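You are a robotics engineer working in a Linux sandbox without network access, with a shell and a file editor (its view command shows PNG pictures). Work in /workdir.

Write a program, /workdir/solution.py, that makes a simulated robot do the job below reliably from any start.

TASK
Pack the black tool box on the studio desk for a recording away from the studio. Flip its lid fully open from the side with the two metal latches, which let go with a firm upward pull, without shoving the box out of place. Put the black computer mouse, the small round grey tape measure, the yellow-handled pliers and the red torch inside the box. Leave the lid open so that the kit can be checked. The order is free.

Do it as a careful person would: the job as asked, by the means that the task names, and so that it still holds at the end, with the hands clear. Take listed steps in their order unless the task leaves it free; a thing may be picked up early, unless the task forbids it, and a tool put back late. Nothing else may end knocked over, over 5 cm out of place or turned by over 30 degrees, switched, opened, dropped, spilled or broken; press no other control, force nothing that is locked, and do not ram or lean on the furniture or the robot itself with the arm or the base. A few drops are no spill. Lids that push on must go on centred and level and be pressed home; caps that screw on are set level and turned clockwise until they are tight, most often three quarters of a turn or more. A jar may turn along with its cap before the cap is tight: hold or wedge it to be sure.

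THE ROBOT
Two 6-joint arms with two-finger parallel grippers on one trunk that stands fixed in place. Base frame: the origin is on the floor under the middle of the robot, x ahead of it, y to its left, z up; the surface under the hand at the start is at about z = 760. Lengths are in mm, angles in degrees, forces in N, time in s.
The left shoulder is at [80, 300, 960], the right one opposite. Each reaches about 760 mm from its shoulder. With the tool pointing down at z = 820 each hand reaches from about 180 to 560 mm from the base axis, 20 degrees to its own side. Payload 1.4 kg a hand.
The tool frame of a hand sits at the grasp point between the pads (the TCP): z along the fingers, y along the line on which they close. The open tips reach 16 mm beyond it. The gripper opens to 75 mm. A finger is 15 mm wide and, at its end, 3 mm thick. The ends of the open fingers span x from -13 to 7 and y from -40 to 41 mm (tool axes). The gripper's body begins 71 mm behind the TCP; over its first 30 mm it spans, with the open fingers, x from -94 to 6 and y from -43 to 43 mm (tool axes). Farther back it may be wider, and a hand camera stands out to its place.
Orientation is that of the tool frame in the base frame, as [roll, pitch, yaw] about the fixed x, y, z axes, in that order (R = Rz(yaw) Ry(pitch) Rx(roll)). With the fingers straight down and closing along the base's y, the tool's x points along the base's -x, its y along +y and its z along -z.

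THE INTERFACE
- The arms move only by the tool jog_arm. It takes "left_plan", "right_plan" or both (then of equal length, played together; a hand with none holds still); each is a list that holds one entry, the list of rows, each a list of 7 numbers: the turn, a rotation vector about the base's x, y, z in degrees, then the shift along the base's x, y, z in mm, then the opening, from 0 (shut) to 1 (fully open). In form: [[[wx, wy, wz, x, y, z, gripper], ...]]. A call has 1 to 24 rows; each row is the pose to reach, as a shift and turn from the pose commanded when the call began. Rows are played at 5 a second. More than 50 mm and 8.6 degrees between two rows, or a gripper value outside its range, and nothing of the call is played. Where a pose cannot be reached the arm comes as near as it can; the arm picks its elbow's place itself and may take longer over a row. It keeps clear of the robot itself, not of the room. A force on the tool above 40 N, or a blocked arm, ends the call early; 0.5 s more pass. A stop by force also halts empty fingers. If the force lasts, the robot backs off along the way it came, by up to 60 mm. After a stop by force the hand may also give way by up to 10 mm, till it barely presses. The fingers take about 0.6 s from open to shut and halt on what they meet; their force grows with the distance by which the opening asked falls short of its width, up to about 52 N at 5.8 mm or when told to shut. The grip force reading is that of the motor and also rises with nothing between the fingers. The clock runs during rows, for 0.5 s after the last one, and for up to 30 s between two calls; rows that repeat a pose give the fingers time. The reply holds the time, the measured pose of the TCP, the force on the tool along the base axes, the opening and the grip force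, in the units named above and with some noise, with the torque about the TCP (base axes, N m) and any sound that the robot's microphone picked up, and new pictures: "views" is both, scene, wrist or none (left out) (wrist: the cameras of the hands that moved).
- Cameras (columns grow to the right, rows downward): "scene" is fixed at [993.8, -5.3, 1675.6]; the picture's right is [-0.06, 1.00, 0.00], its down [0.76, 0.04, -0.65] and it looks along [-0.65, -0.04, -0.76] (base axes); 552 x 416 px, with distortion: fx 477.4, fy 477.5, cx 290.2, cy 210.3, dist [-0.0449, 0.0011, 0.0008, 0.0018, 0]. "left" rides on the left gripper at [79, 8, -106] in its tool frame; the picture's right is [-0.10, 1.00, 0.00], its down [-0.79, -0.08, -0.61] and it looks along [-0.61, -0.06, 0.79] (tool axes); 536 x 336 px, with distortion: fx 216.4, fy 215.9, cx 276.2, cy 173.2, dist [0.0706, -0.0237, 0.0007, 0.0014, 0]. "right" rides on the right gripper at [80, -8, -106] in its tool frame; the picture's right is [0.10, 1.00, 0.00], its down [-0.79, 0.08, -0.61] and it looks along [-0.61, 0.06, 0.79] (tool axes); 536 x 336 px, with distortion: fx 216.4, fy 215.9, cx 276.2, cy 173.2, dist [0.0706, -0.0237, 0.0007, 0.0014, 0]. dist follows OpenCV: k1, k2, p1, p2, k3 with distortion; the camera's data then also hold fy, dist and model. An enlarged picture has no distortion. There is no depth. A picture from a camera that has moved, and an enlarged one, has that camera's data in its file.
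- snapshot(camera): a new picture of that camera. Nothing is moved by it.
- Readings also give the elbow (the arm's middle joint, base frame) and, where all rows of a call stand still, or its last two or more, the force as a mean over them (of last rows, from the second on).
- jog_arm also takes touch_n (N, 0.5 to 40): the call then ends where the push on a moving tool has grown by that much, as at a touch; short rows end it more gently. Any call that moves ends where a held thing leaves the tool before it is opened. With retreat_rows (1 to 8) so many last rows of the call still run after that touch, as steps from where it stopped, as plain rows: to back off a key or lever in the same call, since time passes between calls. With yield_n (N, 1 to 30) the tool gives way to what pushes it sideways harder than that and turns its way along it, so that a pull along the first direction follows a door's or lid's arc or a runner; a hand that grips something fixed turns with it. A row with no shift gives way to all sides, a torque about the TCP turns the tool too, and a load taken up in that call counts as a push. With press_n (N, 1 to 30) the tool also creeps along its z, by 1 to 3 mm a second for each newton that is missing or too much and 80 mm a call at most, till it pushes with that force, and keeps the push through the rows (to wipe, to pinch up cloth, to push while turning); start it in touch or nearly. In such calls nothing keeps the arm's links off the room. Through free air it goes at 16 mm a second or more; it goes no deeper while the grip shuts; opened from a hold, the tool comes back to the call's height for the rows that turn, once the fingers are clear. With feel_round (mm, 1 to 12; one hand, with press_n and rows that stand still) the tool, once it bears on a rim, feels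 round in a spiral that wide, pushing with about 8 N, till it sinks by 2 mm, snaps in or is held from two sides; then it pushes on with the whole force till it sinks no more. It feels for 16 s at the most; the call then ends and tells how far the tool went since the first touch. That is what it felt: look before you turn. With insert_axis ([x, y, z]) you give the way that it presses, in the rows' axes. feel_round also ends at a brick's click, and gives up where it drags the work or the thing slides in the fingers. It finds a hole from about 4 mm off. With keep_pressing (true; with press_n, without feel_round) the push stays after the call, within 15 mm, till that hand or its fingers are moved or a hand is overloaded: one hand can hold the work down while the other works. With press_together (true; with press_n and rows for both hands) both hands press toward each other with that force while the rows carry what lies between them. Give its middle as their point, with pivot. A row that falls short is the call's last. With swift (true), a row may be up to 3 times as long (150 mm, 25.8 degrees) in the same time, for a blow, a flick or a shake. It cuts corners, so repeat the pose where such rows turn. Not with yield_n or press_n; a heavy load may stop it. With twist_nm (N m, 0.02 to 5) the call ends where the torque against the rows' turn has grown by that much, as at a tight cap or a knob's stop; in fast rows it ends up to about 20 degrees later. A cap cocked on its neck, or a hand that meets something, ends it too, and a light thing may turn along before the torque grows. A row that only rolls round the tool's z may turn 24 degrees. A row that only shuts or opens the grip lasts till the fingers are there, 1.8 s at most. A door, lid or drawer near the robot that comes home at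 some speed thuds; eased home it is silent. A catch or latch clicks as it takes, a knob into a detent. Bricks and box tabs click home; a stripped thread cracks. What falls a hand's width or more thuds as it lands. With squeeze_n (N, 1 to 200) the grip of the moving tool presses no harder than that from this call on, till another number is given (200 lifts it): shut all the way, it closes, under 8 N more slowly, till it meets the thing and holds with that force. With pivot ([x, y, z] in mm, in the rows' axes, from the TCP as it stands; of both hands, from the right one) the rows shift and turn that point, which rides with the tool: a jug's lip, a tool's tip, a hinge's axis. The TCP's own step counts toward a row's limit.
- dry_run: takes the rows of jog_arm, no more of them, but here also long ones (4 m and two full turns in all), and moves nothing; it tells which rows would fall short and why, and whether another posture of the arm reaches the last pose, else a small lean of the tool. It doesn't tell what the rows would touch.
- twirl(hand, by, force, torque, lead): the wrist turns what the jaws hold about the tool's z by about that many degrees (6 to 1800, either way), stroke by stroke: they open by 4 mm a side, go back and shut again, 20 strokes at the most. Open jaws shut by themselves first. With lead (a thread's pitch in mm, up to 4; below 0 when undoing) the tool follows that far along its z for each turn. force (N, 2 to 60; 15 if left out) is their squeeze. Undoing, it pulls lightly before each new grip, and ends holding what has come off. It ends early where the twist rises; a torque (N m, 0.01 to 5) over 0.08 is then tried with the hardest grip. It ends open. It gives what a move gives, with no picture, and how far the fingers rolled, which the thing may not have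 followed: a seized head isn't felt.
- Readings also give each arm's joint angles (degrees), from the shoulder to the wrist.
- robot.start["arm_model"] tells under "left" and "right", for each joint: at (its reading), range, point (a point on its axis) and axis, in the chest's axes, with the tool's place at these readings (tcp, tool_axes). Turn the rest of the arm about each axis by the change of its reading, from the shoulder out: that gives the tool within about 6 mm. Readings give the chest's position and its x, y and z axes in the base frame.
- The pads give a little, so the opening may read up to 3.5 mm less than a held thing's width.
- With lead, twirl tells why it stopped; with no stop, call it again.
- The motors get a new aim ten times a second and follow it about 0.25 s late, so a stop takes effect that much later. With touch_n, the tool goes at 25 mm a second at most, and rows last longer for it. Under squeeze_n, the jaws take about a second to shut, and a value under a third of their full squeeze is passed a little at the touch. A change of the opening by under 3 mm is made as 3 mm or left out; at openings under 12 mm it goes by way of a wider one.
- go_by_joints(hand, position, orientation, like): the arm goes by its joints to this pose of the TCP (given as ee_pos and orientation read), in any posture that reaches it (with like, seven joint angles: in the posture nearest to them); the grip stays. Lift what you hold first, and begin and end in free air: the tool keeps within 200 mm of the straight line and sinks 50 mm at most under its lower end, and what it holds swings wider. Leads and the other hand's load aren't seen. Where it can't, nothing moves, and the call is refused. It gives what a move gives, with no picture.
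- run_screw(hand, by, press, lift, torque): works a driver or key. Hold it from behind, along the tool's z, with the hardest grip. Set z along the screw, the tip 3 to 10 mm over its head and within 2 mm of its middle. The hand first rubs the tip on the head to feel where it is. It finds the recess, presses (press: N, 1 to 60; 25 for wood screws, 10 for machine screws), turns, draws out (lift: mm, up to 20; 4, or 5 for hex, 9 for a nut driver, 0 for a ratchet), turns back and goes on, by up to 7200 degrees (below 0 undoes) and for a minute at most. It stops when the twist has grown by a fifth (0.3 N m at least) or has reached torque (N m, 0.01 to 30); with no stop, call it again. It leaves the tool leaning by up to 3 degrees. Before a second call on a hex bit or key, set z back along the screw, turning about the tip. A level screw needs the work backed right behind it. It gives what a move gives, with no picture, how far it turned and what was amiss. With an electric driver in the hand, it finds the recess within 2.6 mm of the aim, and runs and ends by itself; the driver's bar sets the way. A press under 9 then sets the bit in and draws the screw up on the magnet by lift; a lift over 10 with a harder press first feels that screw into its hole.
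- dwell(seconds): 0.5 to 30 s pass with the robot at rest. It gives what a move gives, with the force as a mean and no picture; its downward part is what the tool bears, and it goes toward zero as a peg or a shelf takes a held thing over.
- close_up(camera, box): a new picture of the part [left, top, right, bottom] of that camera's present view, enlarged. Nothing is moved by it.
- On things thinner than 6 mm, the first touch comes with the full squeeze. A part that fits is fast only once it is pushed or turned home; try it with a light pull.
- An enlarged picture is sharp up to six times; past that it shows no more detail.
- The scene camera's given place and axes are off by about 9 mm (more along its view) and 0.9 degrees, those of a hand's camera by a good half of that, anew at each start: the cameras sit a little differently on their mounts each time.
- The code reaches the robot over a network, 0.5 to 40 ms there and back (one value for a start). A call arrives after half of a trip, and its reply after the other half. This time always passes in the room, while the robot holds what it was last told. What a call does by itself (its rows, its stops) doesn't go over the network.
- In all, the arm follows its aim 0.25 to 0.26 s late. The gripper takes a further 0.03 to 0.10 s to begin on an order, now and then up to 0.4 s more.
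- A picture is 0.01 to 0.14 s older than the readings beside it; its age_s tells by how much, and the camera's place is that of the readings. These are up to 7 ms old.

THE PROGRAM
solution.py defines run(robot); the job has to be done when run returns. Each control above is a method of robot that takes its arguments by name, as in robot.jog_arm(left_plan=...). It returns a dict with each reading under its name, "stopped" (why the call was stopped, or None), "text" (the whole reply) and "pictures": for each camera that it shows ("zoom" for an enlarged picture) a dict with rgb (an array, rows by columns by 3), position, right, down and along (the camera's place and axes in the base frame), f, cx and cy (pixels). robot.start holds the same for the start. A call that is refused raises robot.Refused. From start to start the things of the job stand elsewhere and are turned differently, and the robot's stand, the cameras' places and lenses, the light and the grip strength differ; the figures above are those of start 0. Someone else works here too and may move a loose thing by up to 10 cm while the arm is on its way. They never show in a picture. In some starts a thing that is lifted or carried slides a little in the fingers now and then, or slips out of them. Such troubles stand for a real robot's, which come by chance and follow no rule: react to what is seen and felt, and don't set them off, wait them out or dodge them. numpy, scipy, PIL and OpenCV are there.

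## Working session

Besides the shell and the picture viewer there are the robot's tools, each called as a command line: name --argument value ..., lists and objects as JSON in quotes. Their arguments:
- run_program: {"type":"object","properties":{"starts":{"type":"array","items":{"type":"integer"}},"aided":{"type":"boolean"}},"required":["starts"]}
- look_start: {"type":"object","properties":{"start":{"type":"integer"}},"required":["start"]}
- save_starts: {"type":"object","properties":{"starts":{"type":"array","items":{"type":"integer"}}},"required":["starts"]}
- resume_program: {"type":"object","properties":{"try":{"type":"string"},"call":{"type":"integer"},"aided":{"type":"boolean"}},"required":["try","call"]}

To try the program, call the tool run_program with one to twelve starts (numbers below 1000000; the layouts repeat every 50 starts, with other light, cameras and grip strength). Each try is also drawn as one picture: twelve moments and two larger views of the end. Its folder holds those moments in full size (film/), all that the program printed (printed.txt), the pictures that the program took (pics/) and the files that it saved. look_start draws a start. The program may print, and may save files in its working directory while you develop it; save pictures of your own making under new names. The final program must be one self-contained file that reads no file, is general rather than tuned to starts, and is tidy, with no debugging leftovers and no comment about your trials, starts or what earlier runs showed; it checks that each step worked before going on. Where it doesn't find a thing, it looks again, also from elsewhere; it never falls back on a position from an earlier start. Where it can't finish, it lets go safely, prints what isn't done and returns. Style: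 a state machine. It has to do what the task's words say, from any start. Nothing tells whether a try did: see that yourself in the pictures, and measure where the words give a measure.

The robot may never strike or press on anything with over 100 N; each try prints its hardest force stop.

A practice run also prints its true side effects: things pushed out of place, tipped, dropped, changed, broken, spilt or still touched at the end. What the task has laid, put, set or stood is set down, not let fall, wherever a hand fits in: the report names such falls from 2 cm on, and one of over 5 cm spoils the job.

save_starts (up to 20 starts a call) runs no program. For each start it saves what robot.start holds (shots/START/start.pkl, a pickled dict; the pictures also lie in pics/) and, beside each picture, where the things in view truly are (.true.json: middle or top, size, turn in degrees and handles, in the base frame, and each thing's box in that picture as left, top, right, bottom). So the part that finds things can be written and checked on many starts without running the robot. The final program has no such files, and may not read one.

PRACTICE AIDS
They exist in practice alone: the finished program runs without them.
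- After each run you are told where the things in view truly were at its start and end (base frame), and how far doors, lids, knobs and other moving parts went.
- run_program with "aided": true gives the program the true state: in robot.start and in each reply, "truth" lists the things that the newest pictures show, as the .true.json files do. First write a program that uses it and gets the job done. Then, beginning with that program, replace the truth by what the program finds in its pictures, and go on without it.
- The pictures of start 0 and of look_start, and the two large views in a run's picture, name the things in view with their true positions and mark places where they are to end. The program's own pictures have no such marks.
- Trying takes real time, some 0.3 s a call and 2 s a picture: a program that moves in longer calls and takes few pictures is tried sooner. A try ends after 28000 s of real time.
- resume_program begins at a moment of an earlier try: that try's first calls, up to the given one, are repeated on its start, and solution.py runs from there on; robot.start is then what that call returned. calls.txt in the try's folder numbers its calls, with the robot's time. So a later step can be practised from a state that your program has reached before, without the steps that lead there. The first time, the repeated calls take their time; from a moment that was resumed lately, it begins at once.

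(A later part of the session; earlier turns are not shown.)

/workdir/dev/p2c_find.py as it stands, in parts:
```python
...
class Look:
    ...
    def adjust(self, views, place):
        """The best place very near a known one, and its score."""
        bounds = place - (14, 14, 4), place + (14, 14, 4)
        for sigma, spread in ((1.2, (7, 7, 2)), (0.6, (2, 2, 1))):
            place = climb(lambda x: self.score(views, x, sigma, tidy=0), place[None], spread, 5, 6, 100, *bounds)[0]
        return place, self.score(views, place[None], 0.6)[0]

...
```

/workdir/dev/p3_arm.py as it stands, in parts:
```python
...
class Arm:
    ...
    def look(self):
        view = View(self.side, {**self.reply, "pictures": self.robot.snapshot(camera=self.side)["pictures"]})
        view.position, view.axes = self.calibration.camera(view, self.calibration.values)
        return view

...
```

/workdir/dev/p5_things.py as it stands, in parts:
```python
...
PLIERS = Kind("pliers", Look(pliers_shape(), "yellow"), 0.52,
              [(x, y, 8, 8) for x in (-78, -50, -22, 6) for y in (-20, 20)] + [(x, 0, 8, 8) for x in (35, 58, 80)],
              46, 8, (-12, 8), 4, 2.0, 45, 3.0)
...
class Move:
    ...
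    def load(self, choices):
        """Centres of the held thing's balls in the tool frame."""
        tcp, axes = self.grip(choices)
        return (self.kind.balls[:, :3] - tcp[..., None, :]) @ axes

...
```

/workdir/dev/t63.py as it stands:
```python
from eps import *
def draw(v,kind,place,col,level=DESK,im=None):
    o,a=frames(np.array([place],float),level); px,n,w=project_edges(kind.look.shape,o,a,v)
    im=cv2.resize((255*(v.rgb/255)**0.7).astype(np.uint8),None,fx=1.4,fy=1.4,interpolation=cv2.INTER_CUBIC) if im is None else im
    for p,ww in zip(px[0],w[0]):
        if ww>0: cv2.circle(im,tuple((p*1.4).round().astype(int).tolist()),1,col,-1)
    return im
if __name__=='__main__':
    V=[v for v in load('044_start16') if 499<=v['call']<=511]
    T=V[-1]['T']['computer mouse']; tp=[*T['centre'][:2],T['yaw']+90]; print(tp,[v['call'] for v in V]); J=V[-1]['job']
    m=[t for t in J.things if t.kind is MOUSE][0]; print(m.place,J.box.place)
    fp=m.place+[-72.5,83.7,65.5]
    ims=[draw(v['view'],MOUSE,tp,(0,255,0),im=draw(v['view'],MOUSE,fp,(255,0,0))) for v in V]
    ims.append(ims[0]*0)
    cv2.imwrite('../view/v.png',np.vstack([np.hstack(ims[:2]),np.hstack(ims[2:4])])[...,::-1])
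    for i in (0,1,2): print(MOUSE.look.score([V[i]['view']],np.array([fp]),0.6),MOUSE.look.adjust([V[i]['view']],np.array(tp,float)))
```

```bash
cd /workdir; cat dev/p2_eye.py; cat dev/tail_log.py; ls runs/051_start7 | head -30
```

```text
# ---------------------------------------------------------------- pictures

GRIPPER_OUTLINE = np.array([(210, 128), (232, 128), (240, 245), (310, 245), (312, 135), (342, 135),
                            (480, 260), (470, 336), (80, 336), (70, 255)])
CHANNELS = {"grey": ((1 / 3, 1 / 3, 1 / 3), 0.012), "red": ((1, -0.7, -0.3), 0.07), "yellow": ((0.4, 0.6, -1), 0.07)}


def blur(image, sigma):
    return cv2.GaussianBlur(image, (0, 0), sigma)


def reading_pose(reply, side):
    return (np.array(reply[side + "_ee_pos"], float),
            Rotation.from_euler("xyz", reply[side + "_orientation"], degrees=True).as_matrix())


class View:
    """A hand camera's picture without distortion; `position` and `axes` are set by the calibration."""

    def __init__(self, side, reply):
        picture = reply["pictures"][side]
        tcp, tool = reading_pose(reply, side)
        self.side, self.q = side, inverse(side, tcp, tool, nearest=True)
        self.position = np.array(picture["position"], float)
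        self.axes = np.stack([picture["right"], picture["down"], picture["along"]], 1).astype(float)
        self.mount = (tool.T @ (self.position - tcp), tool.T @ self.axes)
        self.focal = np.array([picture["f"], picture.get("fy", picture["f"])], float)
        self.middle = np.array([picture["cx"], picture["cy"]], float)
        lens = np.array([[self.focal[0], 0, self.middle[0]], [0, self.focal[1], self.middle[1]], [0, 0, 1]])
        height, width = picture["rgb"].shape[:2]
        maps = cv2.initUndistortRectifyMap(lens, np.array(picture.get("dist", np.zeros(5)), float), None, lens,
                                           (width, height), cv2.CV_32FC1)
        self.rgb = cv2.remap(np.ascontiguousarray(picture["rgb"]), *maps, cv2.INTER_CUBIC, None, cv2.BORDER_REPLICATE)
        self.mask = ((maps[0] > 2) & (maps[0] < width - 3) & (maps[1] > 2) & (maps[1] < height - 3)).astype(np.uint8)
        cv2.fillPoly(self.mask, [GRIPPER_OUTLINE], 0)
        self.fields = {}

    def pixels(self, points):
        seen = (points - self.position) @ self.axes
        return (seen[..., :2] / np.maximum(seen[..., 2:], 1) * self.focal + self.middle).astype(np.float32)

    def shows(self, points, screens=(), margin=15):
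        pixels = self.pixels(points)
        inside = ((pixels > -margin) & (pixels < np.add(self.mask.shape[::-1], margin))).all(1)
        return inside & ~np.any([screen.hides(self.position, points) for screen in screens], 0)

    def field(self, channel, sigma):
        if (channel, sigma) not in self.fields:
            self.fields[channel, sigma] = edge_field(self.edges(channel), self.mask, sigma)
        return self.fields[channel, sigma]

    def slopes(self, channel):
        image = blur(np.log(self.rgb.astype(np.float32) + 10) @ np.float32(CHANNELS[channel][0]), 0.9)
        return cv2.Scharr(image, -1, 1, 0) / 32, cv2.Scharr(image, -1, 0, 1) / 32

    def edges(self, channel):
        """Edge strength times (cos, sin) of twice the edge's angle, so that its polarity does not matter."""
        gx, gy = self.slopes(channel)
        norm = 3.0 * blur(gx * gx + gy * gy, 3.5) + CHANNELS[channel][1] ** 2
        return np.dstack([(gx * gx - gy * gy) / norm, 2 * gx * gy / norm])

    def busy(self):
        """How much goes on near each pixel, beside the mask."""
        square = np.hypot(*self.slopes("grey")) ** 2
        return np.dstack([blur(square / (square + 0.06 ** 2), 2) * self.mask, self.mask]).astype(np.float32)

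    def features(self):
        """Rays and descriptors of the picture's distinctive points."""
        grey = (255 * np.sqrt(self.rgb.mean(2) / 255)).astype(np.uint8)
        points, found = cv2.SIFT_create(1500, contrastThreshold=0.012).detectAndCompute(grey, self.mask)
        if len(points) < 2:
            return np.zeros((2, 3)), np.zeros((2, 128), np.float32)
        flat = (np.array([point.pt for point in points]) - self.middle) / self.focal
        return np.c_[flat, np.ones(len(flat))], np.sqrt(found / found.sum(1, keepdims=True))


# ------------------------------------------------------------ edge matching
# A shape is a table of edge pieces: point, tangent, facing, rounding radius
# and the cosine down to which the piece faces the camera.

def edge(corners, facing, radius=0.0, limit=0.1, step=10.0):
    """Pieces along a polyline; `facing` is a direction or a function of the points."""
    corners = np.array(corners, float)
    run = np.r_[0, np.cumsum(np.linalg.norm(np.diff(corners, axis=0), axis=1))]
    stops = np.linspace(0, run[-1], max(int(round(run[-1] / step)), 1) + 1)
    ends = np.stack([np.interp(stops, run, column) for column in corners.T], 1)
    points = (ends[1:] + ends[:-1]) / 2
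    faces = unit(facing(points) if callable(facing) else np.tile(facing, (len(points), 1)))
    return np.c_[points, unit(np.diff(ends, axis=0)), faces, np.tile([radius, limit], (len(points), 1))]


def mirrored(shape, axis):
    flip = np.ones(11)
    flip[[axis, axis + 3, axis + 6]] = -1
    return np.vstack([shape, shape * flip])


def edge_field(edges, mask, sigma):
    soft = blur(edges * mask[..., None], sigma) * (1 + sigma * sigma) ** 0.4 if sigma else edges * mask[..., None]
    return np.dstack([soft, mask]).astype(np.float32)


def project_edges(shape, centres, axes, view):
    """Pixels, picture normals and weights of a shape's pieces, for a stack of poses."""
    shape = shape.astype(np.float32)
    point, tangent, facing, (radius, limit) = shape[:, :3], shape[:, 3:6], shape[:, 6:9], shape[:, 9:].T
    back = np.swapaxes(axes, -1, -2)
    ray = point - apply(back, view.position - centres).astype(np.float32)[:, None]
    depth = np.sqrt(np.einsum("nek,nek->ne", ray, ray))
    normal = np.cross(tangent, ray)
    length = np.sqrt(np.einsum("nek,nek->ne", normal, normal)) + 1e-6
    side = np.einsum("nek,ek->ne", normal, facing) / length
    shown = np.where(radius > 0, abs(side), -np.einsum("nek,ek->ne", ray, facing) / depth) > limit
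    to_camera = (back @ view.axes).astype(np.float32)
    seen = (ray + normal * (np.sign(side) * radius / length)[..., None]) @ to_camera
    normal = (normal @ to_camera)[..., :2]
    pixels = seen[..., :2] / np.maximum(seen[..., 2:], 1) * np.float32(view.focal) + np.float32(view.middle)
    return pixels, normal, shown * length / depth * np.minimum(1, 330 / depth)


def edge_support(shape, centres, axes, view, field):
    """For each piece of the shape: how much edge the picture shows along it, and how much it could show."""
    pixels, normal, weight = project_edges(shape, centres, axes, view)
    found = cv2.remap(field, pixels, None, cv2.INTER_LINEAR)
    nx, ny = normal[..., 0], normal[..., 1]
    along = (found[..., 0] * (nx * nx - ny * ny) + found[..., 1] * 2 * nx * ny) / (nx * nx + ny * ny + 1e-6)
    return weight * along, weight * found[..., 2]


# ---- dev only
import pickle, time, traceback, io, base64, zlib
np.set_printoptions(precision=1, suppress=True, linewidth=220)
VERBOSE = globals().get('VERBOSE', 1); DEV_PATIENCE = globals().get("DEV_PATIENCE", 4)
class Logged:
    def __init__(s, r): s.r = r; s.start = r.start; s.Refused = r.Refused; s.log = []; s.T = {t['name']: t for t in r.start.get('truth', [])}; s.n = 0; s.watch = False; s.marks = []; s.ck = []; s.aided = 'truth' in r.start; s.T0 = dict(s.T)
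    def __getattr__(s, name):
        def f(**kw):
            if s.watch and name == 'jog_arm': kw = dict(kw, views='scene')
            r = getattr(s.r, name)(**kw); s.n += 1
            s.log.append((name, kw, {k: ({c: p for c, p in v.items() if c != 'scene'} if k == 'pictures' else v) for k, v in dict(r).items()}))
            s.T.update({t['name']: t for t in r.get('truth', [])})
            if r.get('stopped'): print('  call', s.n, 'STOP', r['stopped'].split(' (the readings')[0].split('; the comm')[0][11:])
            for l in r.get('text', '').split('\n'):
                if 'sound' in l or 'hear' in l or 'leant' in l: print('  call', s.n, l)
                if 'out of reach' in l: print('  call', s.n, l[:5], 'SHORT', l[l.index('(row'):][:90])
            return r
        return f
    def save(s): pickle.dump((dict(s.start), s.log), open('log.pkl', 'wb')); pickle.dump(s.ck, open('ckpt.pkl', 'wb'))
def note(*a, level=1):
    if level <= VERBOSE: print(*[round(float(x), 2) if isinstance(x, (float, np.floating)) or isinstance(x, np.ndarray) and x.ndim == 0 else x for x in a])
def watch(job, *a, level=1):
    R = job.robot
    if level > VERBOSE: return
    if not R.aided: return note(R.n, *a)
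    R.snapshot(camera='scene'); L, T, T0 = R.T['tool box lid'], R.T['tool box'], R.T0['tool box']
    note(R.n, *a, '| lid', L['now'], 'z', int(L['pivot'][2]) - 884, int(L['handles'][0][2]) - 890, 'box', ((np.array(T['centre']) - T0['centre']) @ job.box.frame[1])[:2], T['yaw'] - T0['yaw'])
TRUE = {'mouse': ('computer mouse', 90), 'tape measure': ('tape measure', 0), 'torch': ('torch', 0), 'pliers': ('pliers', 0)}
def truth(job, thing, place=None):
    R = job.robot
    if not R.aided: return ''
    name, turn = TRUE[thing.kind.name]; R.T.pop(name, None)
    for cam in ('scene', job.move.side if job.move else 'right'):
        if name not in R.T: R.snapshot(camera=cam)
    if name not in R.T: return 'unseen'
    T = R.T[name]; p = np.array([*T['centre'][:2], T['yaw'] + turn])
    return 'true z %s tilt %s %s' % (np.array(T['foot_top_z']) - 760, T['tilt'], '' if place is None else wrap(p - place))
def offset(job, thing):
    name, turn = TRUE[thing.kind.name]; T = job.robot.T.get(name)
    return wrap(np.array([*T['centre'][:2], T['yaw'] + turn]) - thing.place) if T else ''
def _named(name): return globals()[name]
class _P(pickle.Pickler):
    def persistent_id(s, o):
        if isinstance(o, Logged): return 'robot'
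        if isinstance(o, Kind): return 'kind:' + o.name
        if isinstance(o, View): return 'view'
        if o is DESK_TOP: return 'class:DESK_TOP'
        if isinstance(o, dict) and 'left_ee_pos' in o: return 'reply'
        if isinstance(o, type) and globals().get(o.__name__) is o and o.__module__ == Job.__module__: return 'class:' + o.__name__
def checkpoint(job, state):
    if job.robot.log and job.robot.log[-1][0] != 'jog_arm': job.robot.dwell(seconds=0.5)
    f = io.BytesIO(); _P(f, 2).dump((job, state, job.robot.T0)); job.robot.ck.append((job.robot.n, state, f.getvalue(), (job.robot.log[-1][2] if job.robot.log else job.robot.start)['t'])); job.robot.save()
    if state == globals().get('END'): raise SystemExit
    note('==', job.robot.n, state, 't', round(job.arms['left'].reply.get('t', 0)), level=2 if state in ('choose', 'put', 'check', 'pick') else 1)
def resumed(job, state):
    R = job.robot
    if 'STATES' not in globals() or R.start['t'] == 0: return job, state
    _, STATE, CALL = min(STATES, key=lambda s: abs(np.array(s[0]) - [R.start['t'], *R.start['left_ee_pos'], *R.start['right_ee_pos']]).sum())
    R.base = CALL
    class U(pickle.Unpickler):
        def persistent_load(s, p): return R if p == 'robot' else R.start if p == 'reply' else None if p == 'view' else globals()[p[6:]] if p.startswith('class:') else [k for k in ALL_KINDS if k.name == p[5:]][0]
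    old, state, R.T0 = U(io.BytesIO(zlib.decompress(base64.b85decode(STATE)))).load(); R.n = CALL; R.T = {**R.T0, **R.T}
    for side, arm in old.arms.items(): arm.__dict__ = {**job.arms[side].__dict__, **arm.__dict__}
    for a in old.things: a.__dict__ = {**job.things[0].__dict__, 'seen': True, 'forms': [t for t in job.things if t.kind.name == a.kind.name][0].forms, **a.__dict__}
    old.things.sort(key=lambda t: [k.name for k in KINDS].index(t.kind.name))
    for k, v in globals().get('FIX', {}).get(CALL, {}).items(): [t for t in old.things if t.kind.name == k][0].place = np.array(v, float)
    old.__dict__ = {**job.__dict__, **old.__dict__}; old.views = []
    old.__dict__.update(globals().get('SET', {}))
    if old.brink is None: old.brink = Solid((globals().get('BRINK', 225) - 500, 0, DESK), (500, 2000, 500))
    if old.home is None: old.home = old.box.place.copy()
    return old, globals().get('BEGIN', 'choose' if state == 'done' else state)
ALL_KINDS = [v for v in globals().values() if isinstance(v, Kind)] + KINDS
_run = run
def run(robot):
    robot = Logged(robot)
    try: _run(robot)
    except SystemExit: pass
    except Exception: traceback.print_exc()
    finally: robot.save()
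calls.txt
ckpt.pkl
film
film.png
log.pkl
pics
printed.txt
solution.py
```

```bash
cd /workdir; grep -v '^CK\|^ck' runs/051_start10/printed.txt | cut -c1-200 | sed -n 90,175p
```

```text
  held up [13.6 -3.9 38.4] true z [ 51. 198.] tilt 66 
put: the torch met something
== 357 recover t 815
  anchor left [44.3 -9.7 65.5] [ -1.  -14.3  -2.2]
  call 360 left  SHORT (row 14: joint 6 at its end (1 is at the shoulder); short by 25.0 mm and 2.0 degrees)
recover: the left arm met something on its way
== 360 recover t 825
  call 361 left  SHORT (row 4: joint 6 at its end (1 is at the shoulder); short by 7.0 mm and 3.0 degrees)
  anchor left [-14.8  -5.4 -69. ] [-7.4 16.5  2.2]
  over 28.9 true z [52. 98.] tilt 0 
  set 28.9 [ 3.5 -3.5  3.7] true z [ 0. 45.] tilt 1 
  left true z [ 0. 44.] tilt 0 [ 8.3 -9.  -1.8]
box fit [-45.  -10.2  -1.3] 106.48 0.21 0.16
box fit [-45.8  -3.5  -1.9] 106.23 0.36 0.17
mouse Staging right [   0.8   11.6   -1.2   -2.6   90.   302.1 -164.3 -120.1] -42.55 fall 0.0
  hover [ 1.  -0.9  2.7] 0.51 rival [-1.3  4.4  4.3] 0.54 true z [ 0. 38.] tilt 0 [7.8 0.6 5.7]
  down [ 0.8 -0.3  0.9] 60.35
  grip 62.1 [0.9 2.3 1.6]
  over 62.1 true z [ 68. 107.] tilt 1 
  set 62.1 [-0.  -0.3  2.4] true z [-1. 39.] tilt 1 
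  left true z [ 0. 38.] tilt 0 [16.9  0.5  5.4]
  spot 2 False mouse [  9.7  -0.3 363.5] 0.51 true z [ 0. 38.] tilt 0 [7.2 0.8 1.9]
mouse Packing left [  0.6 -26.8  -5.5 -10.   72.4 117.3   8.   40.1 -75.   51.6   6.5] -35.01 fall 37.59
  hover [-0.4 -4.9  0.9] 0.41 rival [-0.9  4.4  6. ] 0.4 true z [ 0. 38.] tilt 0 [7.6 5.7 1. ]
  down [ 0.5 -2.  -0.6] 85.71
  grip 62.9 [ 0.1 -1.4 -0.3]
  over 62.9 true z [124. 251.] tilt 79 
  set 62.9 [2.2 0.4 4. ] true z [  0. 127.] tilt 78 
  left true z [-3. 49.] tilt 14 [ -2.4 -34.8 -23.4]
  spot 2 True mouse [-10.8 -35.8 -24.7] 0.48 true z [-3. 49.] tilt 14 [8.3 0.9 1.3]
tape measure Packing left [  0.5  45.7  -0.5   0.9  35.9 122.4  32.   35.1 -75.3  48.3   4.1] -24.44 fall 34.15
  hover [ 3.5 -3.4  0.3] 0.29 rival [-39.8   2.  -41.4] 0.28 true z [ 0. 67.] tilt 1 [   6.4    1.3 -178.9]
  down [-0.4 -0.2 -0.2] 142.05
  grip 31.7 [-0.7 -0.3  0.2]
  over 31.7 true z [154. 226.] tilt 5 
  set 31.7 [ 0.7 -1.2  1.7] true z [ 35. 107.] tilt 5 
  left true z [ 4. 71.] tilt 1 [   8.5    8.1 -173.5]
  spot 2 True tape measure [  2.8   7.1 186.4] 0.29 true z [ 4. 71.] tilt 1 [5.7 1.  0. ]
  spot 3 True tape measure [  2.4   7.1 186. ] 0.31 true z [ 4. 71.] tilt 1 [6.1 1.  0.4]
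  spot 4 True tape measure [  2.4   6.9 185.9] 0.36 true z [ 4. 71.] tilt 1 [6.1 1.3 0.5]
pliers Packing right [  -0.2   12.7   -3.6    2.5   72.5 -169.3   12.2   27.    18.4   41.4   31.3] -47.15 fall 39.04
  hover [-1.5 -0.4  0.2] 0.61 rival [-0.4 -0.1 -0.4] 0.61 true z [-2. 17.] tilt 1 [ 5.7 -2.3 -0.4]
  down [ 2.1 -0.5  1.2] 128.53
  grip 13.1 [2.  0.6 2.7]
pick: the pliers is not in the hand
== 520 recover t 1113
box fit [-20.7  -4.    1.6] 100.59 0.25 0.14
box fit [-4.7  0.7  1.5] 102.55 0.3 0.18
== 538 find t 1159
  spot 2 False torch [ -2.9  -8.2 362.1] 0.53 true z [ 0. 44.] tilt 0 [11.3 -0.8 -3.9]
torch Packing left [ -1.   21.6  27.8  13.9  87.7 101.1 -32.5  39.6 -67.7  56.2   6.6] -26.33 fall 37.25
  hover [ 4.6 -6.3 -3.2] 0.52 rival [-0.  -0.1 -0. ] 0.52 true z [ 0. 44.] tilt 0 [ 6.7  5.5 -0.7]
  down [ 0.4  0.7 -3.1] 118.79
  grip 29.1 [ 2.2 -1.1  0.4]
  over 29.1 true z [113. 254.] tilt 39 
  set 28.9 [3.6 9.9 7.6] true z [ -1. 141.] tilt 39 
  left true z [-7. 57.] tilt 36 [25.2 -6.8  6.7]
  spot 2 True torch [ 16.7 -14.4 368.9] 0.55 true z [-7. 57.] tilt 36 [ 8.5  7.6 -2.2]
== 591 find t 1254
  spot 2 False pliers [  10.5   35.5 -176.2] 0.36 true z [-2. 17.] tilt 1 [ -31.8  -89.8 -157.2]
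  spot 3 False pliers [-56.1 -70.   30.7] 0.39 true z [-2. 17.] tilt 1 [34.8 15.7 -4.1]
  spot 4 False pliers [ -74.     6.9 -147.3] 0.39 true z [-2. 17.] tilt 1 [ 52.7 -61.2 173.9]
  spot 2 True pliers [ 336.4  519.7 -164.1] 0.27 true z [-2. 17.] tilt 1 [   2.3  146.  -169.3]
  spot 3 True pliers [ 268.9  579.7 -165.9] 0.25 true z [-2. 17.] tilt 1 [  69.8   86.  -167.5]
  spot 4 True pliers [ 336.3  519.7 -163.6] 0.26 true z [-2. 17.] tilt 1 [   2.4  146.  -169.8]
  spot 2 False pliers [  10.6   31.5 -176.5] 0.37 true z [-2. 17.] tilt 1 [ -31.9  -85.8 -156.9]
  spot 3 False pliers [ -72.2    4.4 -147. ] 0.39 true z [-2. 17.] tilt 1 [ 50.9 -58.7 173.6]
  spot 4 False pliers [ -98.5  -18.1 -154.4] 0.41 true z [-2. 17.] tilt 1 [  77.2  -36.2 -179. ]
  spot 2 False pliers [409.7 -75.7 -12.6] 0.37 true z [-2. 17.] tilt 1 [-71.   21.4  39.2]
  spot 3 False pliers [ 409.1  -53.8 -186.5] 0.34 true z [-2. 17.] tilt 1 [ -70.4   -0.5 -146.9]
  spot 4 False pliers [409.8  21.3 -11. ] 0.31 true z [-2. 17.] tilt 1 [-71.1 -75.6  37.6]
  spot 2 False pliers [ -61.2  373.7 -190.7] 0.17 true z [-2. 17.] tilt 1 [  39.9  -68.  -142.7]
  spot 2 False pliers [ 85.8 308.5  -0.1] 0.27 true z [-2. 17.] tilt 1 [-107.1   -2.8   26.7]
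  spot 3 False pliers [423.3  25.   -8.5] 0.25 true z [-2. 17.] tilt 1 [-84.6 -79.3  35.1]
  spot 4 False pliers [ 427.   157.9 -191. ] 0.32 true z [-2. 17.] tilt 1 [ -88.3  147.8 -142.4]
  spot 2 False pliers [  8.6 730.  -12.7] 0.23 true z [-2. 17.] tilt 1 [-29.9 -64.3  39.3]
  spot 3 False pliers [ 10.5 729.9 -12.9] 0.27 true z [-2. 17.] tilt 1 [-31.8 -64.2  39.5]
  spot 4 False pliers [ 10.5 729.9 -12.9] 0.27 true z [-2. 17.] tilt 1 [-31.8 -64.2  39.5]
  spot 2 False pliers [258.1 724.4  -8.6] 0.31 true z [-2. 17.] tilt 1 [ 80.6 -58.7  35.2]
  spot 3 False pliers [256.8 723.9  -8.6] 0.33 true z [-2. 17.] tilt 1 [ 81.9 -58.2  35.2]
  spot 4 False pliers [256.3 724.5  -8.9] 0.33 true z [-2. 17.] tilt 1 [ 82.4 -58.8  35.5]
The pliers is not to be seen.
== 680 finish t 1414
box fit [-1.8 -3.1 -0.3] 104.38 0.3 0.21
== 688 done t 1442
Not done: the pliers is not in the box.
```

```bash
cd /workdir/dev; export OMP_NUM_THREADS=1 OPENBLAS_NUM_THREADS=1; cat > t72.py <<'E'
from t63 import *
import sys
V=load('051_start7')
for v in V:
    T=v['T']['pliers']
    if 240<v['call']<400: print(v['call'],v['state'],v['view'].side,T['centre'],T['yaw'],T['tilt'],T.get('size'))
pickle.dump([(v['call'],v['view'],v['T']) for v in V],open('/tmp/v7.pkl','wb'))
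E
python3 t72.py
```

```text
255 check right [399.0, -444.0, 768.0] -61.0 1 [173.0, 40.0, 16.0]
257 check right [399.0, -444.0, 768.0] -61.0 1 [173.0, 40.0, 16.0]
260 check left [399.0, -444.0, 768.0] -61.0 1 [173.0, 40.0, 16.0]
266 pick right [399.0, -444.0, 768.0] -61.0 1 [173.0, 40.0, 16.0]
277 recover left [419.0, -358.0, 768.0] -137.0 1 [173.0, 40.0, 16.0]
279 recover right [419.0, -358.0, 768.0] -137.0 1 [173.0, 40.0, 16.0]
284 pick left [419.0, -358.0, 768.0] -137.0 1 [173.0, 40.0, 16.0]
309 check left [419.0, -358.0, 768.0] -137.0 1 [173.0, 40.0, 16.0]
311 check left [419.0, -358.0, 768.0] -137.0 1 [173.0, 40.0, 16.0]
317 pick right [419.0, -358.0, 768.0] -137.0 1 [173.0, 40.0, 16.0]
343 check right [419.0, -358.0, 768.0] -137.0 1 [173.0, 40.0, 16.0]
345 check right [419.0, -358.0, 768.0] -137.0 1 [173.0, 40.0, 16.0]
348 check left [419.0, -358.0, 768.0] -137.0 1 [173.0, 40.0, 16.0]
355 pick left [419.0, -358.0, 768.0] -137.0 1 [173.0, 40.0, 16.0]
359 find left [419.0, -358.0, 768.0] -137.0 1 [173.0, 40.0, 16.0]
361 find left [419.0, -358.0, 768.0] -137.0 1 [173.0, 40.0, 16.0]
366 find right [419.0, -358.0, 768.0] -137.0 1 [173.0, 40.0, 16.0]
368 find right [419.0, -358.0, 768.0] -137.0 1 [173.0, 40.0, 16.0]
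371 find right [419.0, -358.0, 768.0] -137.0 1 [173.0, 40.0, 16.0]
374 find right [419.0, -358.0, 768.0] -137.0 1 [173.0, 40.0, 16.0]
377 find right [419.0, -358.0, 768.0] -137.0 1 [173.0, 40.0, 16.0]
379 find left [419.0, -358.0, 768.0] -137.0 1 [173.0, 40.0, 16.0]
383 find left [419.0, -358.0, 768.0] -137.0 1 [173.0, 40.0, 16.0]
386 find left [419.0, -358.0, 768.0] -137.0 1 [173.0, 40.0, 16.0]
390 find right [419.0, -358.0, 768.0] -137.0 1 [173.0, 40.0, 16.0]
392 find right [419.0, -358.0, 768.0] -137.0 1 [173.0, 40.0, 16.0]
395 find right [419.0, -358.0, 768.0] -137.0 1 [173.0, 40.0, 16.0]
398 find right [419.0, -358.0, 768.0] -137.0 1 [173.0, 40.0, 16.0]
```

```bash
cd /workdir/dev; export OMP_NUM_THREADS=1 OPENBLAS_NUM_THREADS=1; cat > t73.py <<'E'
from t63 import *
V={c:(v,T) for c,v,T in pickle.load(open('/tmp/v7.pkl','rb'))}
ims=[]
for c in (266,366,371,383,386,390):
    v,T=V[c]; T=T['pliers']; p=[*T['centre'][:2],T['yaw']]
    pl,s=PLIERS.look.adjust([v],np.array(p,float)); print(c,pl-p,s)
    ims.append(draw(v,PLIERS,pl,(255,0,0)))
cv2.imwrite('../view/v.png',np.vstack([np.hstack(ims[:2]),np.hstack(ims[2:4]),np.hstack(ims[4:6])])[...,::-1])
E
python3 t73.py; grep -n "^26[0-9]\|^27[0-3]" ../runs/051_start7/calls.txt | cut -c1-250
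```

```text
266 [-7.7 -3.4 -1.2] 0.5633615255355835
366 [-6.5 -7.6 -2.6] 0.33107665181159973
371 [-4.4 -9.3 -0.8] 0.34969982504844666
383 [0. 0. 0.] 0.0
386 [0. 0. 0.] 0.0
390 [-8.4 -8.9  0.1] 0.33430615067481995
260:260 567.5 s snapshot
261:261 567.8 s snapshot
262:262 568.8 s dwell
263:263 575.7 s dwell
264:264 580.3 s jog_arm
265:265 584.6 s jog_arm
266:266 584.6 s snapshot
267:267 584.7 s snapshot
268:268 586.2 s jog_arm
269:269 586.9 s jog_arm
270:270 588.7 s jog_arm
271:271 589.6 s jog_arm
272:272 593.3 s jog_arm
273:273 594.5 s jog_arm
```

View /workdir/view/v.png

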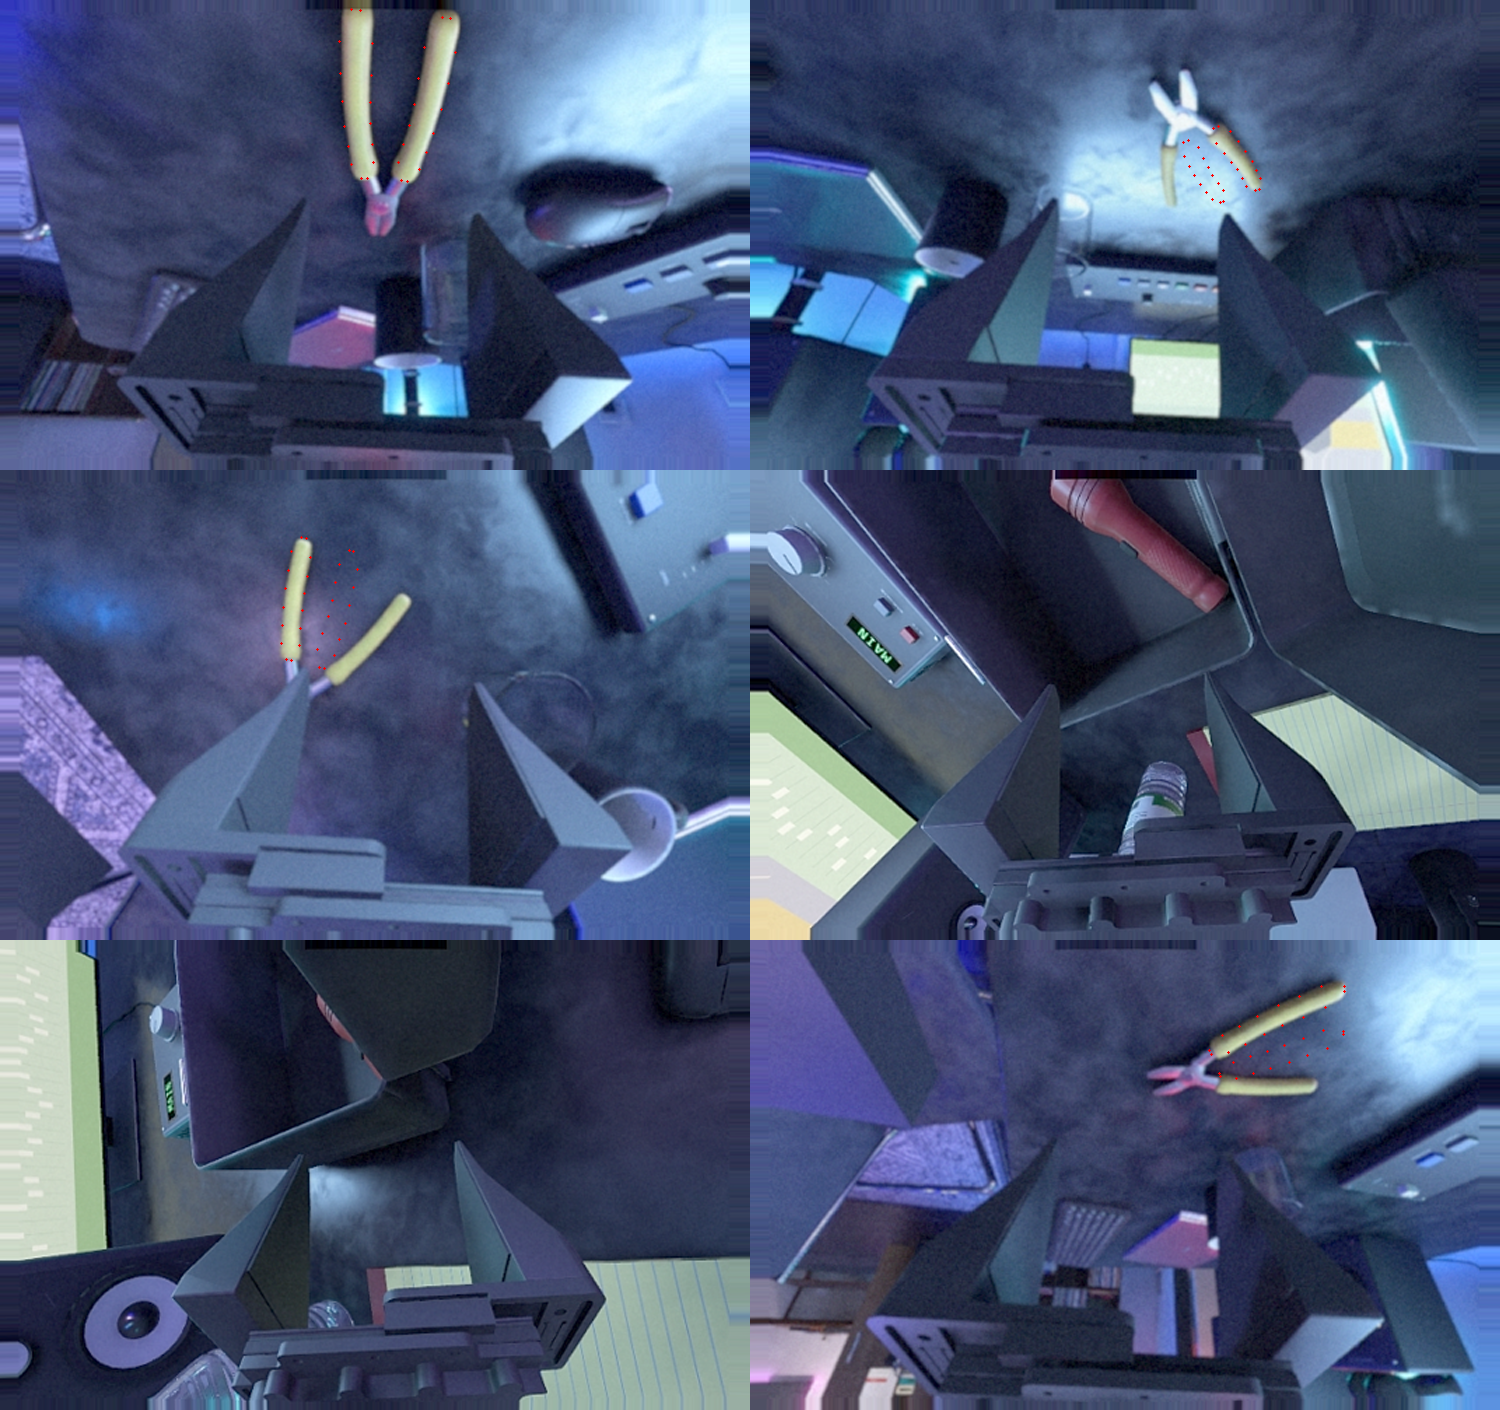

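```bash
cd /workdir/dev; export OMP_NUM_THREADS=1 OPENBLAS_NUM_THREADS=1; cat p3_arm.py; cat > t74.py <<'E'
import pickle,sys,numpy as np
np.set_printoptions(precision=1,suppress=True,linewidth=200)
st,log=pickle.load(open('../runs/%s/log.pkl'%sys.argv[1],'rb'))
for c in range(int(sys.argv[2]),int(sys.argv[3])):
    n,kw,r=log[c-1]
    s='right' if 'right_plan' in kw else 'left'
    T=[t for t in r.get('truth',[]) if t['name']=='pliers']
    print(c,n,{k:v for k,v in kw.items() if 'plan' not in k}, len(kw.get(s+'_plan',[[]])[0]), np.array(kw.get(s+'_plan',[[[]]])[0][-1]), [r.get(s+k) for k in ('_ee_pos','_orientation','_force','_gripper_width','_grasp_force')], T)
E
python3 t74.py 051_start7 264 276
```

```text
# -------------------------------------------------------------------- arms

class Failed(Exception):
    """A step did not work; the state machine decides what follows."""


def jog(orders, **options):
    """Play equally long lists of poses on one or both arms; False after a stop or a row that fell short."""
    arms = list(orders)
    rows, last = [], [arm.aim for arm in arms]
    for poses in zip(*orders.values()):
        steps = [(new[0] - old[0], rotvec(new[1] @ old[1].T)) for new, old in zip(poses, last)]
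        size = max(max(np.linalg.norm(shift) / 49, np.linalg.norm(swing) / 8.45) for shift, swing in steps)
        shares = [3 / max(size, 3)] if options.get("swift") else np.linspace(0, 1, int(size) + 2)[1:]
        rows += [[(old[0] + shift * t, rotmat(swing * t) @ old[1]) for old, (shift, swing) in zip(last, steps)] for t in shares]
        last = rows[-1]
    if len(arms) == 1 and arms[0].squeeze:
        options["squeeze_n"] = arms[0].squeeze
    for i in range(0, len(rows), 24):
        parts = dict(zip(arms, zip(*rows[i:i + 24])))
        plans = {arm.side + "_plan": [np.round([[*rotvec(axes @ arm.aim[1].T), *(tcp - arm.aim[0]), arm.opening / OPEN]
                                                for tcp, axes in part], 4).tolist()] for arm, part in parts.items()}
        reply = arms[0].robot.jog_arm(**plans, **options)
        short = [int(row) for row in re.findall(r"out of reach.*?row (\d+)", reply["text"])]
        for arm in (arms[0], arms[0].other):
            arm.reply = reply
            if reply["stopped"]:
                arm.anchor()
                arm.adrift = True
            elif arm in parts:
                arm.aim, arm.goal = parts[arm][min(short, default=0) - 1], arm.q if short else arm.goal
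        if reply["stopped"] or short:
            return False
    return True


class Arm:
    """One arm, moved in true joint angles: the readings plus the calibration."""

    FRICTION = np.array([0.17, 0.1, 0.3, 0.25, 0.32, 0.3])
    STIFFNESS = np.array([90.0, 90.0, 90.0, 12.0, 12.0, 12.0])
    WRIST_LEAD = 7.5

    def __init__(self, robot, side):
        self.robot, self.side, self.other = robot, side, None
        self.reply = robot.start
        self.calibration = Calibration()
        self.aim = reading_pose(self.reply, side)
        self.goal = self.q
        self.heading, self.trim, self.adrift = np.zeros(6), np.zeros(6), False
        self.opening, self.squeeze = OPEN, None
        self.load, self.weight = np.zeros((0, 4)), 0.0

    @property
    def q(self):
        return inverse(self.side, *reading_pose(self.reply, self.side), nearest=True) + self.calibration.values[:6]

    @property
    def pose(self):
        return forward(self.side, self.q)[:2]

    @property
    def miss(self):
        return self.pose[0] - forward(self.side, self.goal)[0]

    @property
    def width(self):
        return self.reply[self.side + "_gripper_width"]

    @property
    def balls(self):
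        return np.vstack([hand_balls(max(self.opening, self.width)), self.load])

    def anchor(self):
        """Take the readings for the commanded pose."""
        self.aim, self.goal, self.trim = reading_pose(self.reply, self.side), self.q, np.zeros(6)

    def lag(self, q):
        """Degrees by which friction holds each joint back; the shoulder's grows with the arm's reach."""
        reach = np.linalg.norm((forward(self.side, q)[2][4] - arm_base(self.side))[:2])
        return (self.FRICTION + np.eye(6)[1] * reach / 900) * self.heading

    def give(self, q, force, torque=(0, 0, 0)):
        """Degrees by which the order must lead each joint for the TCP to exert a force and a torque."""
        tcp, axes, _ = forward(self.side, q + np.vstack([np.zeros(6), np.degrees(0.001) * np.eye(6)]))
        effort = (tcp[1:] - tcp[0]) @ force + 1000 * np.radians(rotvec(axes[1:] @ axes[0].T)) @ torque
        lead = np.degrees(effort / self.STIFFNESS)
        return lead * self.WRIST_LEAD / max(*abs(lead[3:]), self.WRIST_LEAD)

    def order(self, q, *effort):
        """The pose to ask for to get to a posture, ahead of friction and load."""
        self.heading = np.clip(self.heading + (q - self.goal) / 0.15, -1, 1)
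        self.goal = q
        lead = self.trim + self.lag(q) + self.give(q, *(effort or [self.weight * UP]))
        return forward(self.side, np.clip(q + lead - self.calibration.values[:6], Q_LOW, Q_HIGH))[:2]

    def play(self, postures, **options):
        return jog({self: [self.order(q) for q in postures]}, **options)

    def follow(self, line, step, **options):
        """Move along a dense line of postures, by about `step` mm a row."""
        tcp = forward(self.side, line)[0]
        length = np.maximum(np.linalg.norm(np.diff(tcp, axis=0), axis=1), 5.2 * np.linalg.norm(np.diff(line, axis=0), axis=1))
        run = np.r_[0, np.cumsum(length / np.broadcast_to(step, len(line))[1:] + 1e-9)]
        stops = np.linspace(0, run[-1], int(run[-1]) + 2)[1:]
        return self.play(np.stack([np.interp(stops, run, column) for column in line.T], 1), **options)

    def straight(self, tcp, axes=None, step=10.0, **options):
        start, start_axes, _ = forward(self.side, self.goal)
        t = np.linspace(0, 1, 25)[:, None]
        swing = np.zeros(3) if axes is None else rotvec(axes @ start_axes.T)
        line = inverse(self.side, start + (tcp - start) * t, rotmat(swing * t) @ start_axes, nearest=True)
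        return self.follow(np.clip(line, Q_LOW - 1, Q_HIGH + 1), step, **options)

    def settle(self, tolerance=1.5):
        """In free air, work off what sag and friction leave between the goal and the readings."""
        for _ in range(4):
            if np.linalg.norm(self.miss) < tolerance:
                break
            error = self.goal - self.q
            heading = np.where(abs(error) > 0.12, np.sign(error), self.heading)
            self.trim = np.clip(self.trim + np.where(heading * self.heading > 0, 0.8, 0.4) * error, -5, 5)
            self.heading = heading
            self.play([self.goal])

    def grip(self, opening, squeeze=None):
        self.opening, self.squeeze = float(np.clip(opening, 0, OPEN)), squeeze or self.squeeze
        jog({self: [self.aim] * 3})

    def look(self):
        view = View(self.side, {**self.reply, "pictures": self.robot.snapshot(camera=self.side)["pictures"]})
        view.position, view.axes = self.calibration.camera(view, self.calibration.values)
        return view

    def solids(self, q=None, margin=0.0):
        """The arm as an obstacle to the other one."""
        hand = np.vstack([[(-5, 0, -5, 34), (-25, 0, -40, 52), (-44, 0, -95, 62), (65, 0, -113, 42)], self.load])
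        centres, radii = arm_balls(self.side, self.q if q is None else q, hand)
        return [Balls(centres, radii + margin)]

    def route(self, goal, solids, margin=35.0):
        """A line of postures round the solids, closer to them only near a tight start or goal."""
        start, balls = self.goal, self.balls
        ends = np.array([start, goal])
        tight = clearance(self.side, ends, balls, solids) - 2

        def is_free(q):
            away = np.linalg.norm((q[:, None] - ends) * Q_WEIGHT, axis=-1)
            needed = np.minimum(wanted, (tight + 0.03 * wanted * np.maximum(away - 2, 0)).min(1))
            return (clearance(self.side, q, balls, solids) > needed) & (joint_room(q) > min(0, joint_room(ends).min() - 1))

        for wanted in (margin, margin / 2, margin / 5):
            path = find_path(start, goal, is_free)
            if path:
                return np.vstack([joint_line(a, b, 0.5) for a, b in zip(path, path[1:])])
        raise Failed("no free path for the %s arm" % self.side)

    def travel(self, goal, solids, margin=35.0):
        """Go round the solids to a posture. After a stop the commanded pose is known only roughly, till the arm hangs free again."""
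        tcp, axes = reading_pose(self.reply, self.side)
        if max(np.linalg.norm(tcp - self.aim[0]), 4 * np.linalg.norm(rotvec(axes @ self.aim[1].T))) > 15 + 8 * self.weight:
            note("  anchor", self.side, tcp - self.aim[0], rotvec(axes @ self.aim[1].T))  #D
            self.anchor()
        line = self.route(goal, solids, margin)
        self.trim = np.zeros(6)
        done = self.follow(line, np.clip(clearance(self.side, line, self.balls, solids) * 0.8, 8, 40))
        if done and self.adrift and not self.weight:
            note("  adrift", self.side, self.miss)  #D
            self.aim, self.adrift = forward(self.side, self.q + self.lag(goal) - self.calibration.values[:6])[:2], False
            return self.play([goal])
        return done
264 jog_arm {'squeeze_n': 18} 20 [  66.   -22.6  -32.7 -275.9  376.   123.     1. ] [[289.8, 433.4, 1089.1], [-178.7, 25.3, -147.2], [3.4, -0.5, 2.8], 74.9, 0.1] [{'name': 'pliers', 'centre': [399.0, -444.0, 768.0], 'size': [173.0, 40.0, 16.0], 'yaw': -61.0, 'tilt': 1, 'foot_top_z': [758.0, 777.0], 'handles': [[386.0, -405.0, 767.0]]}]
265 jog_arm {'squeeze_n': 40} 18 [ -36.5    0.3   19.1 -171.8 -277.3  -81.2    1. ] [[382.9, -414.0, 861.4], [178.9, 22.8, 122.5], [0.1, 0.3, -1.1], 74.9, 0.1] [{'name': 'pliers', 'centre': [399.0, -444.0, 768.0], 'size': [173.0, 40.0, 16.0], 'yaw': -61.0, 'tilt': 1, 'foot_top_z': [758.0, 777.0], 'handles': [[386.0, -405.0, 767.0]]}]
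266 snapshot {'camera': 'right'} 0 [] [None, None, None, None, None] [{'name': 'pliers', 'centre': [399.0, -444.0, 768.0], 'size': [173.0, 40.0, 16.0], 'yaw': -61.0, 'tilt': 1, 'foot_top_z': [758.0, 777.0], 'handles': [[386.0, -405.0, 767.0]]}]
267 snapshot {'camera': 'scene'} 0 [] [None, None, None, None, None] [{'name': 'pliers', 'centre': [399.0, -444.0, 768.0], 'size': [173.0, 40.0, 16.0], 'yaw': -61.0, 'tilt': 1, 'foot_top_z': [758.0, 777.0], 'handles': [[386.0, -405.0, 767.0]]}]
268 jog_arm {'squeeze_n': 40} 5 [  0.8   0.8  -0.    8.1 -16.3 -53.8   1. ] [[393.6, -432.6, 814.6], [178.5, 23.5, 122.2], [-1.2, 1.5, 2.5], 71.8, 0.0] [{'name': 'pliers', 'centre': [412.0, -385.0, 768.0], 'size': [173.0, 40.0, 16.0], 'yaw': -109.0, 'tilt': 1, 'foot_top_z': [758.0, 777.0], 'handles': [[432.0, -350.0, 767.0]]}]
269 jog_arm {'squeeze_n': 40} 1 [ 0.   0.1  0.  -0.6  0.1 -1.6  1. ] [[392.2, -432.1, 812.8], [178.5, 23.4, 122.2], [0.3, 1.6, 2.0], 71.8, 0.0] [{'name': 'pliers', 'centre': [419.0, -358.0, 768.0], 'size': [173.0, 40.0, 16.0], 'yaw': -137.0, 'tilt': 1, 'foot_top_z': [758.0, 777.0], 'handles': [[453.0, -336.0, 767.0]]}]
270 jog_arm {'squeeze_n': 40} 6 [ -0.2  -0.5  -0.   10.1  -9.7 -25.9   1. ] [[398.9, -439.9, 784.6], [179.0, 22.9, 122.4], [-2.9, 1.2, 1.1], 71.8, 0.1] [{'name': 'pliers', 'centre': [419.0, -358.0, 768.0], 'size': [173.0, 40.0, 16.0], 'yaw': -137.0, 'tilt': 1, 'foot_top_z': [758.0, 777.0], 'handles': [[453.0, -336.0, 767.0]]}]
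271 jog_arm {'squeeze_n': 40} 2 [ 0.6  1.5  0.  -7.   2.7 -6.   1. ] [[397.5, -439.5, 781.7], [179.2, 22.5, 122.5], [-2.1, 1.1, 2.1], 71.8, 0.1] [{'name': 'pliers', 'centre': [419.0, -358.0, 768.0], 'size': [173.0, 40.0, 16.0], 'yaw': -137.0, 'tilt': 1, 'foot_top_z': [758.0, 777.0], 'handles': [[453.0, -336.0, 767.0]]}]
272 jog_arm {'squeeze_n': 45} 7 [-0.  0.  0.  0.  0.  0.  0.] [[396.7, -439.1, 780.2], [179.1, 22.2, 122.5], [0.0, 0.6, 1.6], 0.0, 40.6] [{'name': 'pliers', 'centre': [419.0, -358.0, 768.0], 'size': [173.0, 40.0, 16.0], 'yaw': -137.0, 'tilt': 1, 'foot_top_z': [758.0, 777.0], 'handles': [[453.0, -336.0, 767.0]]}]
273 jog_arm {'squeeze_n': 45} 3 [ 0.4 -0.1 -0.1  3.2 -0.5  3.2  0.2] [[397.2, -438.6, 781.8], [179.1, 21.8, 122.5], [-3.6, 1.9, 0.6], 13.0, 0.1] [{'name': 'pliers', 'centre': [419.0, -358.0, 768.0], 'size': [173.0, 40.0, 16.0], 'yaw': -137.0, 'tilt': 1, 'foot_top_z': [758.0, 777.0], 'handles': [[453.0, -336.0, 767.0]]}]
274 jog_arm {'squeeze_n': 45} 6 [ 0.1 -0.9 -0.2 -2.9 10.7 40.7  0.2] [[390.8, -429.4, 815.6], [179.0, 21.5, 122.5], [2.0, -2.0, -2.5], 13.0, 0.1] [{'name': 'pliers', 'centre': [419.0, -358.0, 768.0], 'size': [173.0, 40.0, 16.0], 'yaw': -137.0, 'tilt': 1, 'foot_top_z': [758.0, 777.0], 'handles': [[453.0, -336.0, 767.0]]}]
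275 jog_arm {'squeeze_n': 18} 24 [  55.7   13.9 -107.6   90.1 -211.6   51.5    1. ] [[373.9, 222.7, 1137.9], [145.2, -7.9, 91.6], [-2.5, 4.1, -5.8], 74.9, 0.0] [{'name': 'pliers', 'centre': [419.0, -358.0, 768.0], 'size': [173.0, 40.0, 16.0], 'yaw': -137.0, 'tilt': 1, 'foot_top_z': [758.0, 777.0], 'handles': [[453.0, -336.0, 767.0]]}]
```

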